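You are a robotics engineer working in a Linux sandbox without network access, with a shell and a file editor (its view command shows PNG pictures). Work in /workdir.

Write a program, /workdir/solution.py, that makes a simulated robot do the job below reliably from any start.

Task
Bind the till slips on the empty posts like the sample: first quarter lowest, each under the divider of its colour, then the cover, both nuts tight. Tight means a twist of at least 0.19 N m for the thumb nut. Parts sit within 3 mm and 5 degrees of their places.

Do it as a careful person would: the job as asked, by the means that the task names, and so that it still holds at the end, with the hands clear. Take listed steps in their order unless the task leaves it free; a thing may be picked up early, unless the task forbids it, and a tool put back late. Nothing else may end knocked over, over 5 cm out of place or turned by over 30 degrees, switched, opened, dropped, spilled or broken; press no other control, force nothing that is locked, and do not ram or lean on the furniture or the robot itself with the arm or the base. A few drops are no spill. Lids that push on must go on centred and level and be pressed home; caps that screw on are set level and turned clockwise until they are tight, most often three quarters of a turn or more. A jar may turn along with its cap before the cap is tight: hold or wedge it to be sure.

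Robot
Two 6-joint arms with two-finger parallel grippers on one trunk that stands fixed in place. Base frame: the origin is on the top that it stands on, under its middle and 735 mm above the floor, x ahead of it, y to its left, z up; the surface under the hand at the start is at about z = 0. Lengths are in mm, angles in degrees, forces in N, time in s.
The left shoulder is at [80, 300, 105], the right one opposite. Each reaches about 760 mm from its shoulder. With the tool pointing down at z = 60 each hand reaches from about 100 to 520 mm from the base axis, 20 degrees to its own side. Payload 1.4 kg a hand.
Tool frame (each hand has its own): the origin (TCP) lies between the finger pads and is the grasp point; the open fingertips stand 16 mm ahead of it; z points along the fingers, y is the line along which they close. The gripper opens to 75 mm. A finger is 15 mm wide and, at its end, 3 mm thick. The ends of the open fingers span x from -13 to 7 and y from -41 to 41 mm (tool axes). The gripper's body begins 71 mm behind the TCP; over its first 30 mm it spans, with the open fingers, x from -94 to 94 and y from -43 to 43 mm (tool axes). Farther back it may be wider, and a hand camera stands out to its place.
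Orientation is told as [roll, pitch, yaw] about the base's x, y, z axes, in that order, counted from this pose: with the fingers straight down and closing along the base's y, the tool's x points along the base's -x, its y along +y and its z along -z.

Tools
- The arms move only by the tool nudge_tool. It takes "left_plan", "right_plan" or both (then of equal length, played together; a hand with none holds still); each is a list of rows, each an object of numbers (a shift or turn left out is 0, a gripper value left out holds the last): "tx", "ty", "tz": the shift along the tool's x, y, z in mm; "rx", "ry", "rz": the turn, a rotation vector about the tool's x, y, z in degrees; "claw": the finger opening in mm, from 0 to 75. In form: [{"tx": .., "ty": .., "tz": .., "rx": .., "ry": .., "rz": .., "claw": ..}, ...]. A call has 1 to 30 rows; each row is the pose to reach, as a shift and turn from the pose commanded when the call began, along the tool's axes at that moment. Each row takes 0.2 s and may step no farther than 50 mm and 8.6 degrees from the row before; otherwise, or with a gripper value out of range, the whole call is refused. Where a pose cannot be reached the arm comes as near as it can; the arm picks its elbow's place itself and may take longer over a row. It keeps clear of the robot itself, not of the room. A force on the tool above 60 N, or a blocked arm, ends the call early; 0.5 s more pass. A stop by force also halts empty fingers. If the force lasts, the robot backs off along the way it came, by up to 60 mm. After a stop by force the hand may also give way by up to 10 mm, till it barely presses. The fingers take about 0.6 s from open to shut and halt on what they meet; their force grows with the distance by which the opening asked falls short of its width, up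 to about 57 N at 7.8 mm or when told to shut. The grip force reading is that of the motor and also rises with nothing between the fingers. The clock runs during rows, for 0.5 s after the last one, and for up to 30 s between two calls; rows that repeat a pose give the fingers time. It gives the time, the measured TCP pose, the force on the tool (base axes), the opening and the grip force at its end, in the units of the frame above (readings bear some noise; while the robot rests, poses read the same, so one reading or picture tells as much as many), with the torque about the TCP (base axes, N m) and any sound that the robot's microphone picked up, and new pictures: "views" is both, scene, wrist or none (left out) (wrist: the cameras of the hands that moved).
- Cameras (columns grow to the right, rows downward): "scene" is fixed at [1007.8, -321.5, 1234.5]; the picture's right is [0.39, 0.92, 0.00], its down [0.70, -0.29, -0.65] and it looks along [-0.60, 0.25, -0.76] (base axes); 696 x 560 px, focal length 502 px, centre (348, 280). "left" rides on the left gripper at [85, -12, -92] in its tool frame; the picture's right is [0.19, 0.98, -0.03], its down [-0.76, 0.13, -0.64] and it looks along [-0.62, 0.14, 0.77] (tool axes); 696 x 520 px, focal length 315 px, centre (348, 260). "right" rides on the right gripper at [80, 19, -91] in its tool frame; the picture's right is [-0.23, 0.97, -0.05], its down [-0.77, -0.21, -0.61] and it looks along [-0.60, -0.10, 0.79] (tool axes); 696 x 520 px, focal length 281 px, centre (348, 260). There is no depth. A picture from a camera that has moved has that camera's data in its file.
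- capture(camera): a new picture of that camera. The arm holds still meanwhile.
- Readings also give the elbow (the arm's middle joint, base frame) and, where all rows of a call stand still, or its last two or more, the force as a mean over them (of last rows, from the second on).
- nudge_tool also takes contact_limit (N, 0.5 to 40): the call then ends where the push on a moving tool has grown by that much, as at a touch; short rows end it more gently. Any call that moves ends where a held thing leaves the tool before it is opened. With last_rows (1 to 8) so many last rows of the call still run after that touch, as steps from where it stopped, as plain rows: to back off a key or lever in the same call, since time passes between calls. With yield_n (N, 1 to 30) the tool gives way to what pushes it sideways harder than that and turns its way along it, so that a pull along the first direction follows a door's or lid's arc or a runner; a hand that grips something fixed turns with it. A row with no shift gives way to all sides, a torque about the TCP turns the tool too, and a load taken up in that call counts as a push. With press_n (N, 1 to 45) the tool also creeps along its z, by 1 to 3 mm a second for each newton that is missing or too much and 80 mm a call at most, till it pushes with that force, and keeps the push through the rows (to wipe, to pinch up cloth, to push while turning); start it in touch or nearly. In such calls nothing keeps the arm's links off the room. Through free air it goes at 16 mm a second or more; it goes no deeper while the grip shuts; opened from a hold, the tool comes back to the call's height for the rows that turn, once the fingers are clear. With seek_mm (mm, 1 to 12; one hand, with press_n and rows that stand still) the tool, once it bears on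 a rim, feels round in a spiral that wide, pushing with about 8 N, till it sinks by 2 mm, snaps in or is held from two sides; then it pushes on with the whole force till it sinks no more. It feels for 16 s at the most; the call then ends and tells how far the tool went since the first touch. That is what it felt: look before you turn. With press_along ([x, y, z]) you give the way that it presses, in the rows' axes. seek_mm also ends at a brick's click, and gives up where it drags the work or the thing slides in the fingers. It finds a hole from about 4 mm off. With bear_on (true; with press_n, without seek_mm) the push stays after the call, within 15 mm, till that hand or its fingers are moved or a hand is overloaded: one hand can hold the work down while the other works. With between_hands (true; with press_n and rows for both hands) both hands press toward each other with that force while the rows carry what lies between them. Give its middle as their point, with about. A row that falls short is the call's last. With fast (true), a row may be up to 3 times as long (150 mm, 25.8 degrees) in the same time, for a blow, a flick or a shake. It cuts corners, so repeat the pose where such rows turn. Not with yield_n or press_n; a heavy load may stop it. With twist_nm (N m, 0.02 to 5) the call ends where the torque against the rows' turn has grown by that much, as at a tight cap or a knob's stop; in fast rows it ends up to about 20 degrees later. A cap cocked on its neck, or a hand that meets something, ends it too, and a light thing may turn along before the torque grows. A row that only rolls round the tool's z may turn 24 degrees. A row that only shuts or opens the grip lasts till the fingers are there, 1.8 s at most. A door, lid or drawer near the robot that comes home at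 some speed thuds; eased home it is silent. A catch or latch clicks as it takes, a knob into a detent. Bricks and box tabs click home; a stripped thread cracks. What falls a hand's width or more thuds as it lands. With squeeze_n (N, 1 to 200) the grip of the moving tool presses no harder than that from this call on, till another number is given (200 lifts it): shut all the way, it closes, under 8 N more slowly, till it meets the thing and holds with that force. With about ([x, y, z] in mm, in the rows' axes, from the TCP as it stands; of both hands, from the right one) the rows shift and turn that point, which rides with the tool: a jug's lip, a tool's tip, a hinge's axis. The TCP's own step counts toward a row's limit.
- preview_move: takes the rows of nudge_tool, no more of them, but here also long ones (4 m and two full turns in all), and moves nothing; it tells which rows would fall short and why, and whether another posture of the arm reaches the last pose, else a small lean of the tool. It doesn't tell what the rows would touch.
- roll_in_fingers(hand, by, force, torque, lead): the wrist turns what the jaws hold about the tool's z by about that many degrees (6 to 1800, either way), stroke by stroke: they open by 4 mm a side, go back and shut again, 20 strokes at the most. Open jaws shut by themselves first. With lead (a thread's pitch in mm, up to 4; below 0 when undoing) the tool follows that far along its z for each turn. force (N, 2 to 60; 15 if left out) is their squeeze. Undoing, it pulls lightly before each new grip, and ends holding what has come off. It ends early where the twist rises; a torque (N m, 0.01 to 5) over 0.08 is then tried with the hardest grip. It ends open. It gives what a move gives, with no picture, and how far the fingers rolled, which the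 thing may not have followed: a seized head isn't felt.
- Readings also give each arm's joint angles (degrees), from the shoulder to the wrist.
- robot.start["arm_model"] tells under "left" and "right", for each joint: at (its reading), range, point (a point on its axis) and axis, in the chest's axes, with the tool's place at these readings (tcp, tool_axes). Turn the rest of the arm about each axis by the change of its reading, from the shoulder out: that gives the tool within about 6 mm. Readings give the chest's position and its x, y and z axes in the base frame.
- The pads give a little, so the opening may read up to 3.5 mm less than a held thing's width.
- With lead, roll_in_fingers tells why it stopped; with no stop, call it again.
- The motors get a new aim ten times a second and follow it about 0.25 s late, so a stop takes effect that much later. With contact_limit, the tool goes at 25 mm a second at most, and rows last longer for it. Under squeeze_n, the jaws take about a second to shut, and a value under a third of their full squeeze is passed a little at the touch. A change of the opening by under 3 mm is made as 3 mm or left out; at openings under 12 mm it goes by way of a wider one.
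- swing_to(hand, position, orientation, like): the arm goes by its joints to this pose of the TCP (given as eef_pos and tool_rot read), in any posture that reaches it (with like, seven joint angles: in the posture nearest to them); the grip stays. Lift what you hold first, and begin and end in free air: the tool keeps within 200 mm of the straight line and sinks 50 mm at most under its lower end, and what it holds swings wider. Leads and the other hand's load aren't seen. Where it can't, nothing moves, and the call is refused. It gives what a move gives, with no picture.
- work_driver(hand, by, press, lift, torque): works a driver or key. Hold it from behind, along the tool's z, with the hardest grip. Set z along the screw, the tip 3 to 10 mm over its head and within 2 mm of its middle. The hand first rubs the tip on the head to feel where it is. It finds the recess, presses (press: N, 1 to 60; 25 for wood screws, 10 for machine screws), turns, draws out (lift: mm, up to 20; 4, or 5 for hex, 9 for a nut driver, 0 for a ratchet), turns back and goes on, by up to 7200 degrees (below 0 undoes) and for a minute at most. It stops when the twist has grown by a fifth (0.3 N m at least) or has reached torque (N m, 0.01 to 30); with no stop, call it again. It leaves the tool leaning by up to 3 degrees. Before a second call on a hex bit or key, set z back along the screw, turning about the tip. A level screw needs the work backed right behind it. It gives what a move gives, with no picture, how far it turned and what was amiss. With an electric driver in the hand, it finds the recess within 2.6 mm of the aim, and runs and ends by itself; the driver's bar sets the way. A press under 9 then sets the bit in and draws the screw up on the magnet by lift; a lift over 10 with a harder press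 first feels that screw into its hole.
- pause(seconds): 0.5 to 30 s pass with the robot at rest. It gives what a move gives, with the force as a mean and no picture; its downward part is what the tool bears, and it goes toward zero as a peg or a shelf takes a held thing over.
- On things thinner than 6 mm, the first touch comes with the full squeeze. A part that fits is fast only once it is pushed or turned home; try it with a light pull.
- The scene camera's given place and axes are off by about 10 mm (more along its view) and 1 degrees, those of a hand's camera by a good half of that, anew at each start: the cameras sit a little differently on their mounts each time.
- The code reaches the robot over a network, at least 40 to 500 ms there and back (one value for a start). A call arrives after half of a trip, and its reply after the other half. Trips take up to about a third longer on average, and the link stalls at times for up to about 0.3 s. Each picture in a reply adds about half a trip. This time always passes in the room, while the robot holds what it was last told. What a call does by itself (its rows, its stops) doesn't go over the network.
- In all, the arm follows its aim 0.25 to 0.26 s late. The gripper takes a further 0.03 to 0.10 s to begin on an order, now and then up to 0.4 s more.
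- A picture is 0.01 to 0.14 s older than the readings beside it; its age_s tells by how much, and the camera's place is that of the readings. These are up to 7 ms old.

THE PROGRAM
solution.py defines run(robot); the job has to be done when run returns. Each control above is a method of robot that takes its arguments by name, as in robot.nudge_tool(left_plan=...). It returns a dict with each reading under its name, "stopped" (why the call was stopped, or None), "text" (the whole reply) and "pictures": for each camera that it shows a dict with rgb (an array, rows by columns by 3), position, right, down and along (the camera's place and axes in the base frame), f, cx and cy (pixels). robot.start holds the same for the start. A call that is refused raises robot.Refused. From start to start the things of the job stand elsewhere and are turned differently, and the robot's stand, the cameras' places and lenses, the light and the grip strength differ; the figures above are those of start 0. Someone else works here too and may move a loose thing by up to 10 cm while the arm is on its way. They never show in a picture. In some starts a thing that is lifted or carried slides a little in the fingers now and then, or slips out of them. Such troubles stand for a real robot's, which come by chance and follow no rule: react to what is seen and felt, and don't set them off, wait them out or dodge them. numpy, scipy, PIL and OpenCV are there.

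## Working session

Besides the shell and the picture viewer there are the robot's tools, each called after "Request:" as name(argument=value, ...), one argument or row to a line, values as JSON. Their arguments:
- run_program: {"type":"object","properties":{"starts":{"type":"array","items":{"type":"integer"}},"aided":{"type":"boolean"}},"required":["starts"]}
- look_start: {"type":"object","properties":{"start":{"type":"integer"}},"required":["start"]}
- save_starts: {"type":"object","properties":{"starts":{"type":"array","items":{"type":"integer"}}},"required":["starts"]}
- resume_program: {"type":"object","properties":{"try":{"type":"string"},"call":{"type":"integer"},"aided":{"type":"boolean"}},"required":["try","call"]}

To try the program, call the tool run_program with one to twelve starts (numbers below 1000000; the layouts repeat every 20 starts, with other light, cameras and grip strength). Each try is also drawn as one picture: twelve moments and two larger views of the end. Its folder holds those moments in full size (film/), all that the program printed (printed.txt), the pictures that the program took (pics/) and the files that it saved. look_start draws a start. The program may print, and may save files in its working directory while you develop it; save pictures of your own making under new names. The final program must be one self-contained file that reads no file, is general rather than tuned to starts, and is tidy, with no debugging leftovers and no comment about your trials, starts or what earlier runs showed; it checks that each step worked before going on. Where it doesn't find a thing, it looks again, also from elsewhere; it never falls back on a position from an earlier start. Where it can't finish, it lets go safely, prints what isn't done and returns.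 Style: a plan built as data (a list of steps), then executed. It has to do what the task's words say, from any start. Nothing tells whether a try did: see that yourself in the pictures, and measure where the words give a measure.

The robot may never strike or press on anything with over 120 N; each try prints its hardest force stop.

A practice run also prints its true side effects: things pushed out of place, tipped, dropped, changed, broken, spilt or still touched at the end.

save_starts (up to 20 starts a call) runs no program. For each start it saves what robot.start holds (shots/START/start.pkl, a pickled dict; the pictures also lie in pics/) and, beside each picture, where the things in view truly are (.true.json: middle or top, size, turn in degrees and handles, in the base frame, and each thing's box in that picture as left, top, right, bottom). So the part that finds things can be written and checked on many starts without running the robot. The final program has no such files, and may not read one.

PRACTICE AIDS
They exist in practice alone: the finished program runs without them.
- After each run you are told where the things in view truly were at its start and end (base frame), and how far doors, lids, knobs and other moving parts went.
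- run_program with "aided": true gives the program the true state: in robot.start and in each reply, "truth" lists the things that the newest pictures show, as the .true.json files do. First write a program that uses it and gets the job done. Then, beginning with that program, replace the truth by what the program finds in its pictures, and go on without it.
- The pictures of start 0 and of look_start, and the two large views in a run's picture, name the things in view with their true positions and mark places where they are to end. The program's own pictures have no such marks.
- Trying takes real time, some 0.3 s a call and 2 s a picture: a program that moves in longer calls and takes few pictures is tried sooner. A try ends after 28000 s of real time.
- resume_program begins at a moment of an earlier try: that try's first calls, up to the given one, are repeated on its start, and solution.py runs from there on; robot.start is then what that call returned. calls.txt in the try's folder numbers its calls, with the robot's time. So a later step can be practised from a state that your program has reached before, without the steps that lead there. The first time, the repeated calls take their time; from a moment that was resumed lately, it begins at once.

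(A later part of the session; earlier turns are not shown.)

View /workdir/v/a.png

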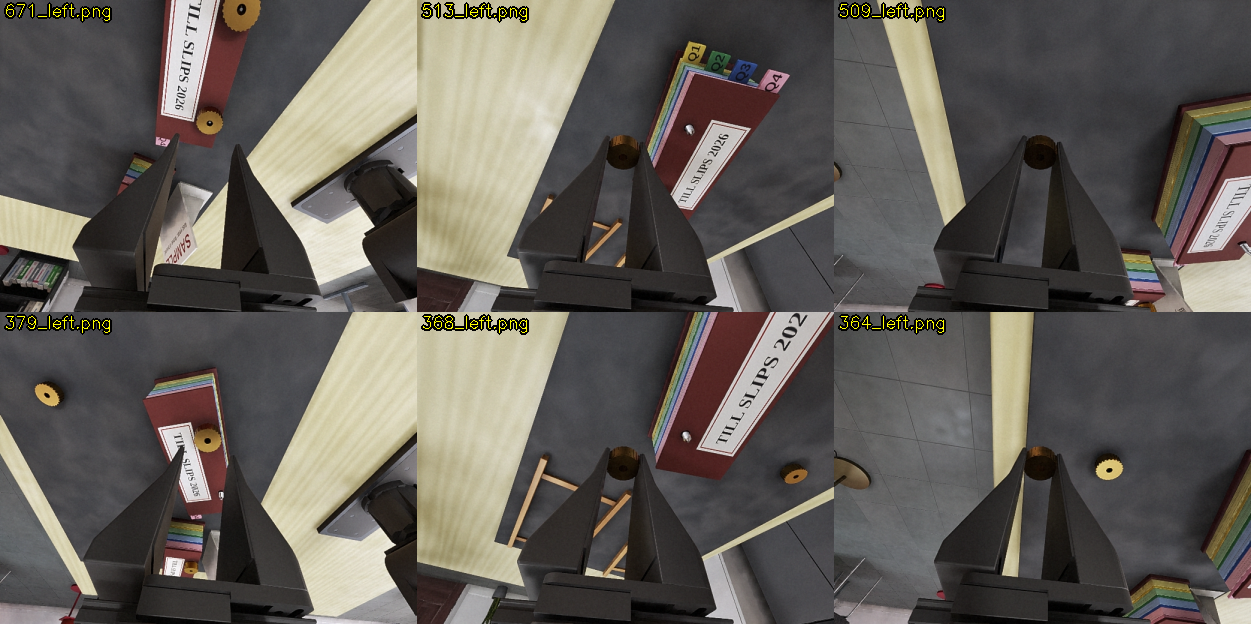

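Request:
run_program(
  starts=[15309,27430,31551,48672,52793,63814,74935,86056,97177,108298,219319,320440],
)

```text
start 15309: the program ran to its end; ended at 1472 s after 712 calls; force stops 0; side effects: none; picture: runs/032_start15309/film.png
truly, at the start (base frame, mm): file back middle [336.0, 230.0, 37.0], turned 146.0 degrees; yellow slip bundle middle [473.0, 466.0, 7.0], turned 5.0 degrees; yellow divider middle [291.0, 57.0, 13.0], turned 174.0 degrees; green slip bundle middle [474.0, 358.0, 7.0], turned -4.0 degrees; green divider middle [445.0, -57.0, 16.0], turned -41.0 degrees; blue slip bundle middle [463.0, 39.0, 7.0], turned 0.0 degrees; blue divider middle [291.0, -42.0, 13.0], turned -178.0 degrees; pink slip bundle middle [477.0, 566.0, 7.0], turned -178.0 degrees; pink divider middle [239.0, -108.0, 14.0], turned -16.0 degrees; file cover middle [462.0, -41.0, 13.0], turned 1.0 degrees; thumb nut middle [524.0, 147.0, 9.0], turned -67.0 degrees; thumb nut middle [537.0, 281.0, 9.0], turned -142.0 degrees; black desk pad middle [385.0, 201.0, 0.0], turned 88.0 degrees; finished slip file middle [341.0, 456.0, 39.0], turned 85.0 degrees; sample sign middle [268.0, 464.0, 57.0], turned 88.0 degrees; wooden rest middle [458.0, -88.0, 7.0], turned 88.0 degrees
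truly, at the end (base frame, mm): file back middle [333.0, 230.0, 37.0], turned 137.0 degrees; yellow slip bundle middle [334.0, 230.0, 13.0], turned 137.0 degrees; yellow divider middle [329.0, 234.0, 19.0], turned 137.0 degrees; green slip bundle middle [334.0, 230.0, 25.0], turned 137.0 degrees; green divider middle [329.0, 235.0, 31.0], turned 137.0 degrees; blue slip bundle middle [334.0, 230.0, 37.0], turned 137.0 degrees; blue divider middle [329.0, 234.0, 44.0], turned 137.0 degrees; pink slip bundle middle [334.0, 229.0, 50.0], turned 137.0 degrees; pink divider middle [328.0, 234.0, 56.0], turned 137.0 degrees; file cover middle [334.0, 229.0, 59.0], turned 137.0 degrees; thumb nut middle [351.0, 187.0, 68.0], turned 148.0 degrees; thumb nut middle [289.0, 245.0, 68.0], turned 154.0 degrees; sample sign middle [268.0, 464.0, 57.0], turned 88.0 degrees; finished slip file middle [341.0, 457.0, 39.0], turned 85.0 degrees; black desk pad middle [385.0, 202.0, 0.0], turned 88.0 degrees
bind the pink bundle: the pink bundle is not between the fingers
bind the pink bundle: the fingers did not close on the pink bundle
done: the slips are bound and both nuts are tight

start 27430: the program ran to its end; ended at 1428 s after 662 calls; force stops 0; side effects: none; picture: runs/032_start27430/film.png
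truly, at the start (base frame, mm): file back middle [362.0, 147.0, 35.0], turned -13.0 degrees; yellow slip bundle middle [490.0, 257.0, 4.0], turned 10.0 degrees; yellow divider middle [288.0, 8.0, 1.0], turned 29.0 degrees; green slip bundle middle [498.0, -53.0, 4.0], turned 9.0 degrees; green divider middle [412.0, -285.0, 7.0], turned -119.0 degrees; blue slip bundle middle [489.0, 470.0, 4.0], turned 154.0 degrees; blue divider middle [360.0, -126.0, 11.0], turned 157.0 degrees; pink slip bundle middle [491.0, 350.0, 4.0], turned 7.0 degrees; pink divider middle [286.0, -211.0, 10.0], turned -145.0 degrees; file cover middle [522.0, -146.0, 10.0], turned 7.0 degrees; thumb nut middle [614.0, 18.0, 2.0], turned 140.0 degrees; thumb nut middle [574.0, 137.0, 6.0], turned 146.0 degrees; finished slip file middle [353.0, 350.0, 37.0], turned 91.0 degrees; sample sign middle [278.0, 350.0, 50.0], turned 94.0 degrees; wooden rest middle [357.0, -161.0, 4.0], turned 94.0 degrees; wooden rest middle [529.0, -192.0, 4.0], turned 94.0 degrees
truly, at the end (base frame, mm): file back middle [365.0, 147.0, 35.0], turned -14.0 degrees; yellow slip bundle middle [364.0, 146.0, 10.0], turned -14.0 degrees; yellow divider middle [371.0, 145.0, 16.0], turned -14.0 degrees; green slip bundle middle [364.0, 146.0, 23.0], turned -14.0 degrees; green divider middle [371.0, 145.0, 29.0], turned -14.0 degrees; blue slip bundle middle [364.0, 146.0, 35.0], turned -14.0 degrees; blue divider middle [371.0, 145.0, 41.0], turned -14.0 degrees; pink slip bundle middle [365.0, 147.0, 48.0], turned -14.0 degrees; pink divider middle [371.0, 145.0, 54.0], turned -14.0 degrees; file cover middle [364.0, 146.0, 57.0], turned -14.0 degrees; thumb nut middle [411.0, 155.0, 66.0], turned 120.0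 degrees; thumb nut middle [328.0, 176.0, 66.0], turned 43.0 degrees; sample sign middle [279.0, 350.0, 50.0], turned 94.0 degrees; finished slip file middle [354.0, 350.0, 37.0], turned 91.0 degrees; wooden rest middle [357.0, -161.0, 4.0], turned 94.0 degrees
done: the slips are bound and both nuts are tight

start 31551: the program ran to its end; ended at 1408 s after 568 calls; force stops 0; side effects: none; picture: runs/032_start31551/film.png
truly, at the start (base frame, mm): file back middle [405.0, -69.0, 32.0], turned -43.0 degrees; yellow slip bundle middle [499.0, 114.0, 5.0], turned 177.0 degrees; yellow divider middle [257.0, -304.0, 10.0], turned -178.0 degrees; green slip bundle middle [530.0, 317.0, 5.0], turned -161.0 degrees; green divider middle [527.0, -242.0, 11.0], turned 68.0 degrees; blue slip bundle middle [480.0, -232.0, 5.0], turned -5.0 degrees; blue divider middle [259.0, -199.0, 11.0], turned -58.0 degrees; pink slip bundle middle [514.0, 198.0, 5.0], turned 2.0 degrees; pink divider middle [299.0, -389.0, 11.0], turned -170.0 degrees; file cover middle [469.0, -317.0, 10.0], turned -9.0 degrees; thumb nut middle [468.0, 22.0, 7.0], turned -24.0 degrees; thumb nut middle [404.0, 23.0, 7.0], turned 111.0 degrees; finished slip file middle [397.0, 215.0, 34.0], turned 80.0 degrees; sample sign middle [323.0, 229.0, 49.0], turned 83.0 degrees; wooden rest middle [303.0, -305.0, 5.0], turned 87.0 degrees; wooden rest middle [463.0, -364.0, 5.0], turned 83.0 degrees
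truly, at the end (base frame, mm): file back middle [398.0, -70.0, 32.0], turned -43.0 degrees; yellow slip bundle middle [398.0, -70.0, 10.0], turned -43.0 degrees; yellow divider middle [402.0, -74.0, 15.0], turned -43.0 degrees; green slip bundle middle [397.0, -70.0, 21.0], turned -43.0 degrees; green divider middle [402.0, -74.0, 26.0], turned -43.0 degrees; blue slip bundle middle [398.0, -71.0, 32.0], turned -43.0 degrees; blue divider middle [403.0, -75.0, 38.0], turned -43.0 degrees; pink slip bundle middle [398.0, -70.0, 43.0], turned -43.0 degrees; pink divider middle [402.0, -74.0, 49.0], turned -43.0 degrees; file cover middle [398.0, -70.0, 52.0], turned -43.0 degrees; thumb nut middle [437.0, -84.0, 59.0], turned -102.0 degrees; thumb nut middle [382.0, -32.0, 59.0], turned -52.0 degrees; wooden rest middle [302.0, -301.0, 5.0], turned 87.0 degrees; sample sign middle [323.0, 229.0, 49.0], turned 83.0 degrees; finished slip file middle [397.0, 215.0, 34.0], turned 80.0 degrees; wooden rest middle [462.0, -364.0, 5.0], turned 83.0 degrees
done: the slips are bound and both nuts are tight

start 48672: the program ran to its end; ended at 1271 s after 621 calls; force stops 0; side effects: none; picture: runs/032_start48672/film.png
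truly, at the start (base frame, mm): file back middle [371.0, 239.0, 35.0], turned 92.0 degrees; yellow slip bundle middle [464.0, 618.0, 6.0], turned -51.0 degrees; yellow divider middle [487.0, 3.0, 12.0], turned -5.0 degrees; green slip bundle middle [491.0, 101.0, 6.0], turned -180.0 degrees; green divider middle [507.0, 164.0, 9.0], turned -140.0 degrees; blue slip bundle middle [502.0, 348.0, 6.0], turned -156.0 degrees; blue divider middle [323.0, 93.0, 12.0], turned -23.0 degrees; pink slip bundle middle [498.0, 485.0, 6.0], turned -175.0 degrees; pink divider middle [261.0, 12.0, 13.0], turned 134.0 degrees; file cover middle [327.0, -87.0, 10.0], turned -133.0 degrees; thumb nut middle [383.0, 366.0, 8.0], turned 102.0 degrees; thumb nut middle [432.0, 193.0, 8.0], turned -58.0 degrees; black desk pad middle [411.0, 253.0, -1.0], turned 88.0 degrees; finished slip file middle [367.0, 508.0, 37.0], turned 85.0 degrees; sample sign middle [294.0, 515.0, 56.0], turned 88.0 degrees; wooden rest middle [485.0, -35.0, 6.0], turned 88.0 degrees
truly, at the end (base frame, mm): file back middle [373.0, 242.0, 35.0], turned 89.0 degrees; yellow slip bundle middle [372.0, 241.0, 12.0], turned 89.0 degrees; yellow divider middle [374.0, 248.0, 18.0], turned 89.0 degrees; green slip bundle middle [373.0, 242.0, 24.0], turned 89.0 degrees; green divider middle [373.0, 249.0, 29.0], turned 90.0 degrees; blue slip bundle middle [373.0, 242.0, 36.0], turned 89.0 degrees; blue divider middle [374.0, 248.0, 42.0], turned 89.0 degrees; pink slip bundle middle [373.0, 241.0, 48.0], turned 89.0 degrees; pink divider middle [373.0, 248.0, 54.0], turned 89.0 degrees; file cover middle [373.0, 242.0, 57.0], turned 90.0 degrees; thumb nut middle [355.0, 283.0, 65.0], turned 67.0 degrees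; thumb nut middle [354.0, 202.0, 65.0], turned 146.0 degrees; sample sign middle [294.0, 516.0, 56.0], turned 88.0 degrees; finished slip file middle [367.0, 509.0, 37.0], turned 85.0 degrees; black desk pad middle [412.0, 254.0, -1.0], turned 88.0 degrees
done: the slips are bound and both nuts are tight

start 52793: the program ran to its end; ended at 1281 s after 590 calls; force stops 0; side effects: none; picture: runs/032_start52793/film.png
truly, at the start (base frame, mm): file back middle [307.0, -94.0, 34.0], turned 97.0 degrees; yellow slip bundle middle [459.0, -177.0, 7.0], turned -48.0 degrees; yellow divider middle [208.0, -321.0, 14.0], turned 179.0 degrees; green slip bundle middle [441.0, 312.0, 7.0], turned 133.0 degrees; green divider middle [395.0, -483.0, 3.0], turned -161.0 degrees; blue slip bundle middle [494.0, 207.0, 7.0], turned -1.0 degrees; blue divider middle [230.0, -170.0, 10.0], turned 86.0 degrees; pink slip bundle middle [468.0, 31.0, 7.0], turned -91.0 degrees; pink divider middle [268.0, -401.0, 14.0], turned 0.0 degrees; file cover middle [441.0, -333.0, 13.0], turned 15.0 degrees; thumb nut middle [557.0, -59.0, 6.0], turned -162.0 degrees; thumb nut middle [506.0, -67.0, 9.0], turned -177.0 degrees; wooden rest middle [438.0, -374.0, 8.0], turned 86.0 degrees; finished slip file middle [338.0, 184.0, 36.0], turned 83.0 degrees; wooden rest middle [259.0, -314.0, 8.0], turned 96.0 degrees; sample sign middle [262.0, 194.0, 58.0], turned 86.0 degrees
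truly, at the end (base frame, mm): file back middle [308.0, -92.0, 34.0], turned 86.0 degrees; yellow slip bundle middle [308.0, -92.0, 13.0], turned 86.0 degrees; yellow divider middle [309.0, -86.0, 19.0], turned 86.0 degrees; green slip bundle middle [308.0, -91.0, 24.0], turned 86.0 degrees; green divider middle [308.0, -85.0, 30.0], turned 87.0 degrees; blue slip bundle middle [307.0, -92.0, 35.0], turned 87.0 degrees; blue divider middle [308.0, -86.0, 41.0], turned 86.0 degrees; pink slip bundle middle [308.0, -92.0, 46.0], turned 86.0 degrees; pink divider middle [308.0, -86.0, 52.0], turned 87.0 degrees; file cover middle [309.0, -92.0, 55.0], turned 86.0 degrees; thumb nut middle [294.0, -53.0, 62.0], turned -128.0 degrees; thumb nut middle [289.0, -128.0, 62.0], turned 77.0 degrees; wooden rest middle [259.0, -313.0, 8.0], turned 96.0 degrees; sample sign middle [262.0, 195.0, 58.0], turned 86.0 degrees; finished slip file middle [338.0, 184.0, 36.0], turned 83.0 degrees; wooden rest middle [437.0, -373.0, 8.0], turned 86.0 degrees
bind the pink bundle: the pink bundle is not between the fingers
done: the slips are bound and both nuts are tight

start 63814: the program ran to its end; ended at 1644 s after 674 calls; force stops 0; side effects: none; picture: runs/032_start63814/film.png
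truly, at the start (base frame, mm): file back middle [408.0, 112.0, 35.0], turned 150.0 degrees; yellow slip bundle middle [412.0, 243.0, 5.0], turned -15.0 degrees; yellow divider middle [243.0, -30.0, 9.0], turned 145.0 degrees; green slip bundle middle [552.0, 549.0, 4.0], turned 165.0 degrees; green divider middle [485.0, -157.0, 13.0], turned -130.0 degrees; blue slip bundle middle [522.0, 408.0, 5.0], turned -76.0 degrees; blue divider middle [293.0, -155.0, 12.0], turned -52.0 degrees; pink slip bundle middle [571.0, 239.0, 5.0], turned 110.0 degrees; pink divider middle [304.0, -163.0, 8.0], turned -117.0 degrees; file cover middle [475.0, -116.0, 10.0], turned 166.0 degrees; thumb nut middle [501.0, -2.0, 7.0], turned 167.0 degrees; thumb nut middle [552.0, 49.0, 7.0], turned 87.0 degrees; finished slip file middle [390.0, 420.0, 37.0], turned 81.0 degrees; sample sign middle [313.0, 433.0, 53.0], turned 84.0 degrees; black desk pad middle [417.0, 150.0, -2.0], turned 84.0 degrees; wooden rest middle [467.0, -160.0, 4.0], turned 101.0 degrees
truly, at the end (base frame, mm): file back middle [398.0, 103.0, 35.0], turned 150.0 degrees; yellow slip bundle middle [398.0, 103.0, 11.0], turned 150.0 degrees; green slip bundle middle [399.0, 103.0, 23.0], turned 149.0 degrees; green divider middle [393.0, 107.0, 29.0], turned 149.0 degrees; blue slip bundle middle [397.0, 104.0, 35.0], turned 150.0 degrees; blue divider middle [390.0, 106.0, 41.0], turned 150.0 degrees; pink slip bundle middle [396.0, 103.0, 48.0], turned 150.0 degrees; pink divider middle [390.0, 106.0, 54.0], turned 150.0 degrees; file cover middle [396.0, 103.0, 57.0], turned 150.0 degrees; thumb nut middle [501.0, -2.0, 7.0], turned 167.0 degrees; thumb nut middle [493.0, 36.0, 12.0], turned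 -151.0 degrees; sample sign middle [313.0, 433.0, 53.0], turned 84.0 degrees; finished slip file middle [390.0, 420.0, 37.0], turned 81.0 degrees
bind the pink bundle: the pink bundle is not seen in the hand
set the first nut on its post: the first nut is not where it seems to be
set the first nut on its post: the first nut does not sit on the file
set the first nut on its post: no hand can get at the first nut
set the first nut on its post: no hand can get at the first nut
set the first nut on its post: no hand can get at the first nut
set the first nut on its post: no hand can get at the first nut
set the first nut on its post: no hand can get at the first nut
set the first nut on its post: no hand can get at the first nut
not done: set the first nut on its post; run the first nut down; tighten the first nut; set the second nut on its post; run the second nut down; tighten the second nut

start 74935: the program ran to its end; ended at 1553 s after 732 calls; force stops 0; side effects: none; picture: runs/032_start74935/film.png
truly, at the start (base frame, mm): file back middle [338.0, -67.0, 29.0], turned 85.0 degrees; yellow slip bundle middle [484.0, 188.0, 0.0], turned 15.0 degrees; yellow divider middle [289.0, -290.0, 2.0], turned -117.0 degrees; green slip bundle middle [508.0, 294.0, 0.0], turned 6.0 degrees; green divider middle [448.0, -380.0, 8.0], turned -32.0 degrees; blue slip bundle middle [473.0, 71.0, 0.0], turned -170.0 degrees; blue divider middle [233.0, -182.0, 6.0], turned 97.0 degrees; pink slip bundle middle [458.0, -166.0, 0.0], turned 94.0 degrees; pink divider middle [228.0, -379.0, 7.0], turned -51.0 degrees; file cover middle [452.0, -316.0, 6.0], turned 172.0 degrees; thumb nut middle [375.0, 67.0, 2.0], turned 49.0 degrees; thumb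 nut middle [410.0, -39.0, 2.0], turned 105.0 degrees; wooden rest middle [446.0, -363.0, 0.0], turned 85.0 degrees; finished slip file middle [353.0, 186.0, 31.0], turned 82.0 degrees; wooden rest middle [281.0, -307.0, 1.0], turned 86.0 degrees; sample sign middle [279.0, 197.0, 46.0], turned 85.0 degrees
truly, at the end (base frame, mm): file back middle [339.0, -67.0, 29.0], turned 85.0 degrees; yellow slip bundle middle [339.0, -68.0, 6.0], turned 85.0 degrees; yellow divider middle [341.0, -60.0, 12.0], turned 85.0 degrees; green slip bundle middle [339.0, -67.0, 18.0], turned 85.0 degrees; green divider middle [340.0, -60.0, 23.0], turned 85.0 degrees; blue slip bundle middle [339.0, -67.0, 29.0], turned 85.0 degrees; blue divider middle [341.0, -61.0, 35.0], turned 85.0 degrees; pink slip bundle middle [340.0, -68.0, 41.0], turned 85.0 degrees; pink divider middle [340.0, -61.0, 47.0], turned 85.0 degrees; file cover middle [340.0, -68.0, 50.0], turned 85.0 degrees; thumb nut middle [325.0, -26.0, 57.0], turned -15.0 degrees; thumb nut middle [319.0, -105.0, 57.0], turned 143.0 degrees; wooden rest middle [284.0, -305.0, 1.0], turned 86.0 degrees; sample sign middle [282.0, 199.0, 46.0], turned 85.0 degrees; finished slip file middle [356.0, 187.0, 31.0], turned 82.0 degrees; wooden rest middle [448.0, -361.0, 0.0], turned 85.0 degrees
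done: the slips are bound and both nuts are tight

start 86056: the program ran to its end; ended at 2004 s after 973 calls; force stops 0; side effects: none; picture: runs/032_start86056/film.png
truly, at the start (base frame, mm): file back middle [310.0, 198.0, 36.0], turned 128.0 degrees; yellow slip bundle middle [378.0, 466.0, 5.0], turned -1.0 degrees; yellow divider middle [260.0, 50.0, 10.0], turned -175.0 degrees; green slip bundle middle [371.0, 606.0, 4.0], turned -71.0 degrees; green divider middle [441.0, -192.0, 2.0], turned 90.0 degrees; blue slip bundle middle [436.0, 74.0, 5.0], turned -179.0 degrees; blue divider middle [270.0, -47.0, 10.0], turned -174.0 degrees; pink slip bundle middle [391.0, 370.0, 5.0], turned 6.0 degrees; pink divider middle [194.0, -128.0, 8.0], turned 8.0 degrees; file cover middle [438.0, -21.0, 10.0], turned 7.0 degrees; thumb nut middle [447.0, 315.0, 7.0], turned 102.0 degrees; black desk pad middle [328.0, 204.0, -2.0], turned 97.0 degrees; finished slip file middle [248.0, 446.0, 38.0], turned 94.0 degrees; wooden rest middle [443.0, -67.0, 4.0], turned 97.0 degrees; wooden rest middle [276.0, -45.0, 4.0], turned 97.0 degrees
truly, at the end (base frame, mm): file back middle [311.0, 201.0, 36.0], turned 133.0 degrees; yellow slip bundle middle [312.0, 201.0, 11.0], turned 133.0 degrees; yellow divider middle [306.0, 205.0, 17.0], turned 132.0 degrees; green slip bundle middle [310.0, 200.0, 23.0], turned 133.0 degrees; green divider middle [306.0, 205.0, 30.0], turned 133.0 degrees; blue slip bundle middle [310.0, 200.0, 36.0], turned 133.0 degrees; blue divider middle [306.0, 205.0, 42.0], turned 133.0 degrees; pink slip bundle middle [312.0, 200.0, 49.0], turned 132.0 degrees; pink divider middle [307.0, 205.0, 55.0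], turned 132.0 degrees; file cover middle [311.0, 200.0, 58.0], turned 134.0 degrees; thumb nut middle [268.0, 219.0, 66.0], turned -131.0 degrees; thumb nut middle [326.0, 157.0, 67.0], turned 57.0 degrees; sample sign middle [177.0, 444.0, 50.0], turned 97.0 degrees; finished slip file middle [249.0, 447.0, 38.0], turned 94.0 degrees; black desk pad middle [330.0, 205.0, -2.0], turned 97.0 degrees; wooden rest middle [277.0, -44.0, 4.0], turned 97.0 degrees
bind the green divider: the green divider does not go on the posts
bind the green divider: the right arm does not reach there
bind the green divider: the right arm does not reach there
bind the green divider: the green divider does not go on the posts
bind the pink bundle: the pink bundle is not between the fingers
set the first nut on its post: the first nut is not seen in the hand
done: the slips are bound and both nuts are tight

start 97177: the program ran to its end; ended at 1277 s after 608 calls; force stops 0; side effects: none; picture: runs/032_start97177/film.png
truly, at the start (base frame, mm): file back middle [320.0, 172.0, 29.0], turned 86.0 degrees; yellow slip bundle middle [438.0, 233.0, 0.0], turned -109.0 degrees; yellow divider middle [251.0, -113.0, 6.0], turned -169.0 degrees; green slip bundle middle [462.0, 513.0, -1.0], turned 10.0 degrees; green divider middle [380.0, -61.0, 9.0], turned 96.0 degrees; blue slip bundle middle [418.0, -24.0, 0.0], turned -2.0 degrees; blue divider middle [186.0, -16.0, 4.0], turned 13.0 degrees; pink slip bundle middle [435.0, 361.0, 0.0], turned 8.0 degrees; pink divider middle [245.0, -208.0, 6.0], turned -175.0 degrees; file cover middle [423.0, -114.0, 7.0], turned -2.0 degrees; thumb nut middle [533.0, 9.0, -2.0], turned -160.0 degrees; thumb nut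 middle [402.0, 50.0, 2.0], turned -19.0 degrees; finished slip file middle [306.0, 385.0, 30.0], turned 85.0 degrees; wooden rest middle [421.0, -159.0, 1.0], turned 88.0 degrees; sample sign middle [232.0, 393.0, 46.0], turned 88.0 degrees; black desk pad middle [349.0, 130.0, -6.0], turned 88.0 degrees
truly, at the end (base frame, mm): file back middle [323.0, 174.0, 29.0], turned 86.0 degrees; yellow slip bundle middle [323.0, 173.0, 6.0], turned 86.0 degrees; yellow divider middle [324.0, 180.0, 11.0], turned 86.0 degrees; green slip bundle middle [323.0, 174.0, 17.0], turned 87.0 degrees; green divider middle [324.0, 179.0, 23.0], turned 86.0 degrees; blue slip bundle middle [323.0, 173.0, 29.0], turned 86.0 degrees; blue divider middle [324.0, 179.0, 34.0], turned 86.0 degrees; pink slip bundle middle [324.0, 174.0, 40.0], turned 86.0 degrees; pink divider middle [324.0, 180.0, 46.0], turned 86.0 degrees; file cover middle [324.0, 173.0, 49.0], turned 87.0 degrees; thumb nut middle [308.0, 214.0, 57.0], turned 73.0 degrees; thumb nut middle [303.0, 136.0, 57.0], turned -110.0 degrees; sample sign middle [232.0, 394.0, 46.0], turned 88.0 degrees; finished slip file middle [306.0, 386.0, 30.0], turned 85.0 degrees; wooden rest middle [254.0, -116.0, 0.0], turned 84.0 degrees; wooden rest middle [421.0, -158.0, 1.0], turned 88.0 degrees
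done: the slips are bound and both nuts are tight

start 108298: the program ran to its end; ended at 1249 s after 548 calls; force stops 0; side effects: none; picture: runs/032_start108298/film.png
truly, at the start (base frame, mm): file back middle [313.0, -35.0, 39.0], turned 97.0 degrees; yellow slip bundle middle [446.0, 221.0, 8.0], turned 1.0 degrees; yellow divider middle [292.0, -244.0, 16.0], turned -41.0 degrees; green slip bundle middle [457.0, 325.0, 8.0], turned -174.0 degrees; green divider middle [504.0, -218.0, 16.0], turned 178.0 degrees; blue slip bundle middle [453.0, 90.0, 8.0], turned 149.0 degrees; blue divider middle [231.0, -131.0, 14.0], turned 113.0 degrees; pink slip bundle middle [471.0, -140.0, 8.0], turned 158.0 degrees; pink divider middle [296.0, -385.0, 14.0], turned -167.0 degrees; file cover middle [461.0, -275.0, 14.0], turned 2.0 degrees; thumb nut middle [512.0, -71.0, 10.0], turned 17.0 degrees; thumb nut middle [432.0, -23.0, 10.0], turned -5.0 degrees; finished slip file middle [317.0, 234.0, 41.0], turned 88.0 degrees; wooden rest middle [460.0, -323.0, 8.0], turned 91.0 degrees; wooden rest middle [291.0, -280.0, 8.0], turned 91.0 degrees; sample sign middle [242.0, 239.0, 58.0], turned 91.0 degrees
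truly, at the end (base frame, mm): file back middle [311.0, -29.0, 39.0], turned 98.0 degrees; yellow slip bundle middle [310.0, -30.0, 14.0], turned 98.0 degrees; yellow divider middle [313.0, -36.0, 20.0], turned -82.0 degrees; green slip bundle middle [312.0, -30.0, 26.0], turned 99.0 degrees; green divider middle [311.0, -22.0, 33.0], turned 99.0 degrees; blue slip bundle middle [312.0, -30.0, 39.0], turned 99.0 degrees; blue divider middle [310.0, -23.0, 45.0], turned 99.0 degrees; pink slip bundle middle [310.0, -30.0, 52.0], turned 98.0 degrees; pink divider middle [310.0, -22.0, 58.0], turned 98.0 degrees; file cover middle [311.0, -29.0, 61.0], turned 98.0 degrees; thumb nut middle [286.0, 10.0, 69.0], turned -34.0 degrees; thumb nut middle [298.0, -74.0, 70.0], turned -117.0 degrees; sample sign middle [242.0, 240.0, 58.0], turned 91.0 degrees; wooden rest middle [290.0, -280.0, 8.0], turned 91.0 degrees; finished slip file middle [317.0, 235.0, 41.0], turned 88.0 degrees; wooden rest middle [460.0, -322.0, 8.0], turned 90.0 degrees
done: the slips are bound and both nuts are tight

start 219319: the program ran to its end; ended at 1421 s after 566 calls; force stops 0; side effects: none; picture: runs/032_start219319/film.png
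truly, at the start (base frame, mm): file back middle [319.0, 272.0, 27.0], turned -103.0 degrees; yellow slip bundle middle [460.0, 76.0, 0.0], turned -167.0 degrees; yellow divider middle [258.0, -22.0, 5.0], turned -1.0 degrees; green slip bundle middle [445.0, 589.0, 0.0], turned -84.0 degrees; green divider middle [395.0, -218.0, -5.0], turned -31.0 degrees; blue slip bundle middle [419.0, 446.0, 0.0], turned -157.0 degrees; blue divider middle [194.0, 230.0, -3.0], turned 69.0 degrees; pink slip bundle middle [505.0, 353.0, 0.0], turned -90.0 degrees; pink divider middle [179.0, -123.0, 3.0], turned 22.0 degrees; file cover middle [434.0, -30.0, 6.0], turned -168.0 degrees; thumb nut middle [474.0, 203.0, 2.0], turned -6.0 degrees; thumb nut middle [530.0, 198.0, -2.0], turned -50.0 degrees; black desk pad middle [338.0, 211.0, -7.0], turned 92.0 degrees; finished slip file middle [274.0, 460.0, 29.0], turned 89.0 degrees; wooden rest middle [435.0, -69.0, 0.0], turned 92.0 degrees; sample sign middle [197.0, 462.0, 44.0], turned 92.0 degrees
truly, at the end (base frame, mm): file back middle [320.0, 271.0, 27.0], turned -103.0 degrees; yellow slip bundle middle [319.0, 271.0, 5.0], turned -103.0 degrees; yellow divider middle [318.0, 265.0, 11.0], turned -103.0 degrees; green slip bundle middle [320.0, 271.0, 17.0], turned -103.0 degrees; green divider middle [318.0, 265.0, 22.0], turned -103.0 degrees; blue slip bundle middle [320.0, 270.0, 28.0], turned -103.0 degrees; blue divider middle [318.0, 265.0, 34.0], turned -103.0 degrees; pink slip bundle middle [320.0, 271.0, 40.0], turned -103.0 degrees; pink divider middle [318.0, 265.0, 45.0], turned -103.0 degrees; file cover middle [320.0, 271.0, 48.0], turned -103.0 degrees; thumb nut middle [345.0, 304.0, 56.0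], turned 121.0 degrees; thumb nut middle [328.0, 230.0, 56.0], turned 89.0 degrees; sample sign middle [198.0, 462.0, 44.0], turned 92.0 degrees; finished slip file middle [275.0, 460.0, 29.0], turned 89.0 degrees; black desk pad middle [339.0, 212.0, -7.0], turned 92.0 degrees
done: the slips are bound and both nuts are tight

start 320440: the program ran to its end; ended at 1327 s after 584 calls; force stops 0; side effects: none; picture: runs/032_start320440/film.png
truly, at the start (base frame, mm): file back middle [389.0, 240.0, 37.0], turned 66.0 degrees; yellow slip bundle middle [533.0, 350.0, 8.0], turned -16.0 degrees; yellow divider middle [211.0, -45.0, 11.0], turned 21.0 degrees; green slip bundle middle [502.0, 574.0, 8.0], turned 136.0 degrees; green divider middle [441.0, -28.0, 18.0], turned 64.0 degrees; blue slip bundle middle [489.0, 463.0, 8.0], turned 162.0 degrees; blue divider middle [239.0, 67.0, 13.0], turned -9.0 degrees; pink slip bundle middle [470.0, 111.0, 8.0], turned -83.0 degrees; pink divider middle [278.0, -128.0, 13.0], turned -156.0 degrees; file cover middle [451.0, -53.0, 15.0], turned -172.0 degrees; thumb nut middle [572.0, 263.0, 6.0], turned 41.0 degrees; thumb nut middle [543.0, 234.0, 10.0], turned 136.0 degrees; black desk pad middle [389.0, 202.0, 2.0], turned 86.0 degrees; finished slip file middle [357.0, 464.0, 39.0], turned 83.0 degrees; sample sign middle [286.0, 474.0, 59.0], turned 86.0 degrees; wooden rest middle [448.0, -95.0, 8.0], turned 86.0 degrees
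truly, at the end (base frame, mm): file back middle [383.0, 248.0, 37.0], turned 67.0 degrees; yellow slip bundle middle [382.0, 249.0, 14.0], turned 67.0 degrees; yellow divider middle [386.0, 254.0, 19.0], turned 67.0 degrees; green slip bundle middle [383.0, 247.0, 25.0], turned 67.0 degrees; green divider middle [386.0, 254.0, 31.0], turned 67.0 degrees; blue slip bundle middle [382.0, 248.0, 37.0], turned 67.0 degrees; blue divider middle [386.0, 253.0, 42.0], turned 67.0 degrees; pink slip bundle middle [383.0, 248.0, 48.0], turned 67.0 degrees; pink divider middle [386.0, 253.0, 54.0], turned 67.0 degrees; file cover middle [383.0, 247.0, 57.0], turned 67.0 degrees; thumb nut middle [382.0, 292.0, 65.0], turned 18.0 degrees; thumb nut middle [351.0, 219.0, 65.0], turned 37.0 degrees; sample sign middle [286.0, 474.0, 59.0], turned 86.0 degrees; finished slip file middle [358.0, 464.0, 39.0], turned 83.0 degrees; black desk pad middle [389.0, 203.0, 2.0], turned 86.0 degrees
done: the slips are bound and both nuts are tight
```

```bash
cd /workdir; ls; ls runs | tail -30; ls runs/032_start108298 runs/032_start108298/pics | head -120; cat runs/032_start108298/printed.txt
```

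```text
dev
pics
runs
shots
solution.py
src
start0
v
028_start112
028_start113
029_start114
029_start115
029_start116
029_start117
030_start114
030_start118
030_start119
030_start120
031_start2968
031_start3484
031_start4847
031_start5201
031_start6605
031_start7342
031_start8726
031_start9163
032_start108298
032_start15309
032_start219319
032_start27430
032_start31551
032_start320440
032_start48672
032_start52793
032_start63814
032_start74935
032_start86056
032_start97177
runs/032_start108298:
calls.txt
film
film.png
pics
printed.txt
solution.py

runs/032_start108298/pics:
000_left.json
000_left.png
000_right.json
000_right.png
000_scene.json
000_scene.png
014_left.json
014_left.png
016_left.json
016_left.png
019_left.json
019_left.png
021_left.json
021_left.png
024_left.json
024_left.png
026_left.json
026_left.png
029_left.json
029_left.png
032_left.json
032_left.png
034_left.json
034_left.png
037_left.json
037_left.png
041_right.json
041_right.png
043_right.json
043_right.png
046_right.json
046_right.png
048_right.json
048_right.png
051_right.json
051_right.png
053_right.json
053_right.png
056_right.json
056_right.png
059_right.json
059_right.png
061_right.json
061_right.png
064_right.json
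064_right.png
069_left.json
069_left.png
077_left.json
077_left.png
088_left.json
088_left.png
096_left.json
096_left.png
098_left.json
098_left.png
101_left.json
101_left.png
111_left.json
111_left.png
116_right.json
116_right.png
124_right.json
124_right.png
126_right.json
126_right.png
129_right.json
129_right.png
140_right.json
140_right.png
145_left.json
145_left.png
152_left.json
152_left.png
155_left.json
155_left.png
157_left.json
157_left.png
167_left.json
167_left.png
171_right.json
171_right.png
180_right.json
180_right.png
189_right.json
189_right.png
198_right.json
198_right.png
201_right.json
201_right.png
203_right.json
203_right.png
213_right.json
213_right.png
218_left.json
218_left.png
227_left.json
227_left.png
230_left.json
230_left.png
232_left.json
232_left.png
240_left.json
240_left.png
245_right.json
245_right.png
252_right.json
252_right.png
254_right.json
254_right.png
257_right.json
done: the slips are bound and both nuts are tight
```

```bash
cd /workdir; cat src/60_job.py
```

```text
# ---------------------------------------------------------------- the job

TRIES = 8
SNUG = 0.15                                                  # N m by which the twist has grown once a nut bears on the cover
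TIGHT, TIGHT_ENOUGH = 0.38, 0.31                             # readings, friction included; the second is for when something slips
PECKS = grid(*[np.arange(-4, 4.1, 0.25)] * 2)                # where a hole may be felt for, round the aim


class Job:
    def __init__(self, robot):
        self.robot, self.arms, self.desk = robot, [Arm(robot, hand) for hand in HANDS], Desk()
        self.planner, self.views, self.picked_at = Planner(self.desk, self.arms), [], None
        self.swings = cycle((0, 9, -9))                      # a survey that is repeated looks from other places

    # ------------------------------------------------------------ moving and looking

    def travel(self, arm, goal):
        """Takes an arm to joint readings, with the other one out of the way."""
        for mover in sorted(self.arms, key=lambda other: other is arm):
            target = goal if mover is arm else PARKED
            if joint_room(target) < 0:
                raise Trouble(f"the {mover.hand} arm does not reach there")
            if mover.aim_unsure:
                mover.settle()
            if np.abs(mover.joints - target).max() > 1.5:
                mover.follow(self.planner.route(mover, target), 25 if mover.load else 35)
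            if not mover.near(target, 20, 4):
                mover.lose_aim()
                raise Trouble(f"the {mover.hand} arm did not get where it was sent")

    def hover(self, arm, tool, height):
        joints = arm.joints_for(tool)
        if joint_room(joints) < 0:
            raise Trouble(f"the {arm.hand} arm does not reach there")
        self.travel(arm, arm.column(joints)[round(height / LIFT_STEP)])

    def look(self, arm):
        """Takes a picture. What the hand holds is measured in it and then masked."""
        shot, part = arm.shot(), arm.load
        shot.neutral = self.desk.neutral[arm.hand]
        if part:
            freedom = (3, 2, 0.5, 2, 2, 0.01, 0.01) if part.kind == "nut" else (8, 3, 4, 5, 8, 4, 0.01)
            match = fit(part, part.pose, [shot], [], freedom, (5, 3, 2, 1.5, 1) if part.kind == "nut" else (10, 7, 5, 3, 2, 1.5, 1))
            note("held", part, match, [shot], self.desk)   #DEV
            if not match.firm(part):
                raise Trouble(f"the {part.name} is not seen in the hand")
            arm.grip, part.pose = inv(match.pose) @ shot.tool, match.pose
            shot.clear &= ~shot.cover([apply(part.pose, grid(*part.box.T))], 5)
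        return shot

    def look_from(self, arm, joints):
        self.travel(arm, joints)
        return self.look(arm)

    def survey(self):
        """Photographs the desk from all sides, calibrates the arms on these pictures and finds the parts."""
        self.views, swing = [], next(self.swings) * (np.arange(6) == 0)
        for arm in self.arms:
            arm.settle()
            arm.follow([RAISED, PARKED])
        for arm in self.arms:
            for joints in SURVEY + swing:
                arm.follow([joints])
                self.views.append((arm, joints, arm.shot()))
            arm.follow([PARKED])
        shots = [shot for _, _, shot in self.views]
        errors = calibrate(shots)
        self.desk.identify(shots)
        change = self.desk.level()
        self.desk.map_ground()
        for arm in self.arms:
            arm.errors = reseated(arm.hand, errors[arm.hand], change)

    def search(self, part):
        """Looks for a part round its last known place, and then all over the desk. Gives the pictures."""
        near, shots = best_shots([shot for _, _, shot in self.views], part.pose, (110, 110), 6), []
        for wanted in (True, False):
            for arm, joints, old in self.views:
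                if (old in near) == wanted:
                    shots.append(self.look_from(arm, joints))
            if self.desk.find_again(part, shots) or self.desk.sits(part, shots):
                return shots
        raise Trouble(f"the {part.name} is nowhere to be seen")

    # ------------------------------------------------------------ taking and putting down

    def shove(self, part):
        arm, start, end = self.planner.shove(part)
        self.hover(arm, start, 30)
        arm.claw(0)
        arm.settle()
        arm.lower(start)
        note("shove", part, arm, (arm.tool - start)[2, 3], start)   #DEV
        arm.line(end, 5)
        arm.rise(40)
        arm.claw(OPEN)
        self.search(part)

    def pick(self, part, aside=False):
        """Makes sure of where the part lies, grips it and lifts it. Gives the arm that holds it."""
        for _ in range(TRIES):
            for other in self.desk.lying_on(part):
                self.put_down(self.pick(other, aside=True))
            leg, expected = self.planner.leg(part, aside), part.pose
            if not leg or len(self.planner.snags) > 3:
                self.planner.snags.clear()
                self.shove(part)
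                continue
            arm = leg.arm
            note("leg", part, leg)   #DEV
            self.hover(arm, part.pose @ leg.grip, 40)
            arm.claw(wide_of(part))
            if not self.desk.confirm(part, [self.look(arm)]):
                self.planner.snags.append(part.pose @ leg.grip)
                self.search(part)
            elif norm((part.pose - expected)[:3, 3]) < 6:
                break
        else:
            raise Trouble(f"the {part.name} is not where it seems to be")
        tool, extra = part.pose @ leg.grip, 3.0 * (part.size[2] < 6)
        arm.follow(arm.column(arm.joints_for(tool))[8:2:-1], 10)
        arm.settle()
        short = arm.lower(shift(z=-extra) @ tool)
        note("down", part, arm, short, tool)   #DEV
        if short > extra + 0.75 * BITES[part.kind]:
            self.planner.snags.append(tool)
            raise Trouble(f"the fingers do not get down beside the {part.name}")
        self.planner.snags.clear()
        self.picked_at = part.pose
        arm.take(part)
        arm.rise(40)
        self.look(arm)
        return arm

    def put_down(self, arm):
        """Lays the held part on the resting place from which it is best taken to its goal, or else where it lay."""
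        part = arm.load
        leg = self.planner.leg(part, aside=True)
        place = leg.place if leg else self.picked_at
        self.hover(arm, place @ arm.grip, 20)
        arm.lower(place @ arm.grip, push=3.0)
        note("put", part, arm, (part.pose - place)[2, 3], place @ arm.grip)   #DEV
        arm.let_go(wide_of(part))
        part.pose = shift(z=(place - part.pose)[2, 3]) @ upright(part.pose)
        arm.rise(40)

    def fetch(self, part):
        """Gets the part into a grip in which it can be set on its goal, changing hands where needed."""
        for _ in range(TRIES):
            arm = self.pick(part)
            leg = self.planner.leg(part)
            if leg and leg.last:
                return arm, inv(self.desk.back.pose) @ leg.place
            self.put_down(arm)
        raise Trouble(f"no hand gets the {part.name} to the posts")

    # ------------------------------------------------------------ the posts

    def sight_file(self, arm, goal):
        """Holds the part beside the posts, so that one picture shows both it and the file."""
        top, (ahead, aside) = self.desk.top(), (-20, 40) if arm.load.kind == "nut" else (20, 72)
        for _ in range(3):
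            tool = self.desk.back.pose @ goal @ arm.grip
            tools = shift(*apply(turn(z=yaw_of(tool)), grid([ahead], [-aside, aside], [-goal[2, 3]])).T) @ tool
            shots = [self.look_from(arm, joints) for joints in self.planner.viewpoints(arm, tools)]
            if self.desk.confirm(top, shots):
                return
            self.search(top)
        raise Trouble("the file is not where it seems to be")

    def find_posts(self, arm, goal, depth=8.0):
        """Lowers the held part on the tips till they enter it. The goal counts from the back."""
        part = arm.load
        touching = shift(z=POST_HEIGHT * part.scale + part.size[2] - goal[2, 3]) @ goal
        for doubt in (1.3, 1.7, 2.2):
            self.sight_file(arm, goal)
            tool, stray, odds = self.desk.back.pose @ touching @ arm.grip, np.zeros(2), bell(PECKS / doubt)
            self.hover(arm, tool, 15)
            for _ in range(7):
                spot = PECKS[odds.argmax()]
                aim = shift(*(spot - stray)) @ tool
                arm.line(shift(z=5) @ aim, 4)
                arm.settle()
                over = six_of(inv(tool) @ shift(*spot) @ tool)   #DEV
                short = arm.lower(shift(z=-depth) @ aim, 1.2, push=0.0)
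                note("peck", part, arm, short, tool, over)   #DEV
                if short < depth - 2.8:
                    return aim @ inv(arm.grip) @ inv(touching) @ goal
                felt = (arm.tool - tool)[:2, 3]
                stray, odds = stray + (felt - spot) / 2, odds * (1 - 0.85 * bell(PECKS - felt))
            arm.rise(20)
        raise Trouble(f"the {part.name} does not go on the posts")

    def bind(self, part):
        """Threads a part on the posts and takes it down as far as it goes."""
        if part in self.desk.stack:
            return
        arm, goal = self.fetch(part)
        seat = shift(z=THREAD if part.kind == "nut" else 1) @ self.find_posts(arm, goal)
        for _ in range(3):
            short = arm.lower(seat @ arm.grip, 3.0, contact_limit=14)
            note("seat", part, arm, short, seat @ arm.grip)   #DEV
            if short < 8:
                break
            arm.settle()
        if (part.pose - self.desk.tips()[0])[2, 3] > part.size[2] - 3:
            raise Trouble(f"the {part.name} does not go down the posts")
        arm.let_go(wide_of(part))
        arm.rise(40)
        if not self.desk.sits(part, [self.look(arm)]):
            self.search(part)
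        if part not in self.desk.stack:
            raise Trouble(f"the {part.name} does not sit on the file")

    # ------------------------------------------------------------ the nuts

    def run_down(self, nut):
        """Turns a nut in long strokes till it begins to bear on the cover."""
        self.bind(nut)
        arm, grips = self.planner.stroke(nut)
        self.sight_nut(arm, nut, grips)
        path = self.approach_nut(arm, nut, grips[::4])
        for _ in range(int(10 * 180 / len(grips))):
            self.grip_nut(arm, nut, LIGHT_PRESS)
            arm.play(pressing(path[1:], LIGHT_PRESS), twist_nm=SNUG)
            snug = arm.reply["stopped"] or arm.twist > 0.2
            turned(arm, nut, "stroke")   #DEV
            self.free_nut(arm, nut)
            if snug:
                break
            arm.play(path[-2::-1])
        if self.sight_nut(arm, nut, grips) > THREAD / 2:
            raise Trouble(f"the {nut.name} has not come down to the cover")

    def tighten(self, nut):
        """Turns a nut by small steps till the twist is high enough."""
        wanted = TIGHT
        for stroke in range(12):
            arm, grips = self.planner.stroke(nut)
            before, path = self.desk.back.pose, self.approach_nut(arm, nut, grips[:34:3])
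            self.grip_nut(arm, nut, HARD_PRESS)
            tight = any(self.wring(arm, joints, wanted) for joints in pressing(path[1:], HARD_PRESS))
            self.free_nut(arm, nut)
            if self.sight_nut(arm, nut, grips) < THREAD / 2 and tight:
                return
            if stroke > 5 or abs(yaw_of(inv(before) @ self.desk.back.pose)) > 10:
                wanted = TIGHT_ENOUGH
        raise Trouble(f"the {nut.name} does not get tight")

    @staticmethod
    def wring(arm, joints, wanted):
        """Turns on to these joint readings. Tells whether that takes the wanted twist, and most of it stays at rest."""
        for share in (1, 0.83):
            arm.play([joints] * 3)
            turned(arm, arm.load, "wring")   #DEV
            if arm.twist < share * wanted:
                return False
        return True

    @staticmethod
    def grip_nut(arm, nut, press):
        arm.take(nut)
        arm.follow([pressing(arm.aimed, press)], 10)

    def free_nut(self, arm, nut):
        """Takes the press and the twist off a nut, and lets go."""
        arm.follow([arm.joints], 15)
        arm.let_go(wide_of(nut) + 6)
        nut.pose = self.desk.seats(nut)[0]

    def approach_nut(self, arm, nut, grips):
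        """Takes the open hand down to the first of these grips. Gives the joint readings of them all."""
        tools = self.desk.seats(nut)[0] @ grips
        self.hover(arm, tools[0], 20)
        arm.settle()
        arm.follow(arm.column(arm.joints_for(tools[0]))[4::-1], 6)
        return arm.joints_for(tools)

    def sight_nut(self, arm, nut, grips):
        """Makes sure from above these grips that the nut is on its post. Gives how high it stands above the cover."""
        for grip in grips[::len(grips) // 2]:
            self.hover(arm, self.desk.seats(nut)[0] @ grip, 40)
            shots = [self.look(arm)]
            if not self.desk.confirm(self.desk.cover, shots):
                self.search(self.desk.cover)
                continue
            gap = self.desk.gap_under(nut, shots)
            if np.isfinite(gap):
                return gap
        shots = self.search(nut)
        if nut not in self.desk.stack:
            raise Trouble(f"the {nut.name} has left its post")
        return self.desk.gap_under(nut, shots)

    # ------------------------------------------------------------ ending a step

    def recover(self):
        """After a mishap: lays down what is still held, frees the hands and looks for what has been lost."""
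        for arm in self.arms:
            part = arm.load
            if arm.holding and part not in self.desk.stack:
                self.put_down(arm)
            elif part:
                arm.let_go(wide_of(part))
                self.search(self.desk.top() if part in self.desk.stack else part)

    def withdraw(self):
        for arm in self.arms:
            self.travel(arm, PARKED)


@dataclass
class Step:
    title: str
    action: callable
    parts: tuple = ()


def make_plan(job):
    desk = job.desk
    plates = [plate for quarter in zip(desk.bundles, desk.dividers) for plate in quarter] + [desk.cover]
    plan = [Step("find the parts", job.survey)]
    plan += [Step(f"bind the {plate.name}", job.bind, (plate,)) for plate in plates]
    for nut in desk.nuts:
        plan += [Step(f"set the {nut.name} on its post", job.bind, (nut,)),
                 Step(f"run the {nut.name} down", job.run_down, (nut,)),
                 Step(f"tighten the {nut.name}", job.tighten, (nut,))]
    return plan + [Step("take the hands clear", job.withdraw)]


def carry_out(job, step):
    """Tries a step till it works. Tells whether it did."""
    for _ in range(TRIES):
        try:
            job.recover()
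            step.action(*step.parts)
            return True
        except (Trouble, job.robot.Refused, ValueError, cv2.error) as trouble:
            print(f"{step.title}: {trouble}")
    return False


def run(robot):
    job = Job(robot)
    plan = make_plan(job)
    for done, step in enumerate(plan):
        if not carry_out(job, step):
            carry_out(job, plan[-1])
            print("not done:", "; ".join(left.title for left in plan[done:-1]))
            return
    print("done: the slips are bound and both nuts are tight")
```

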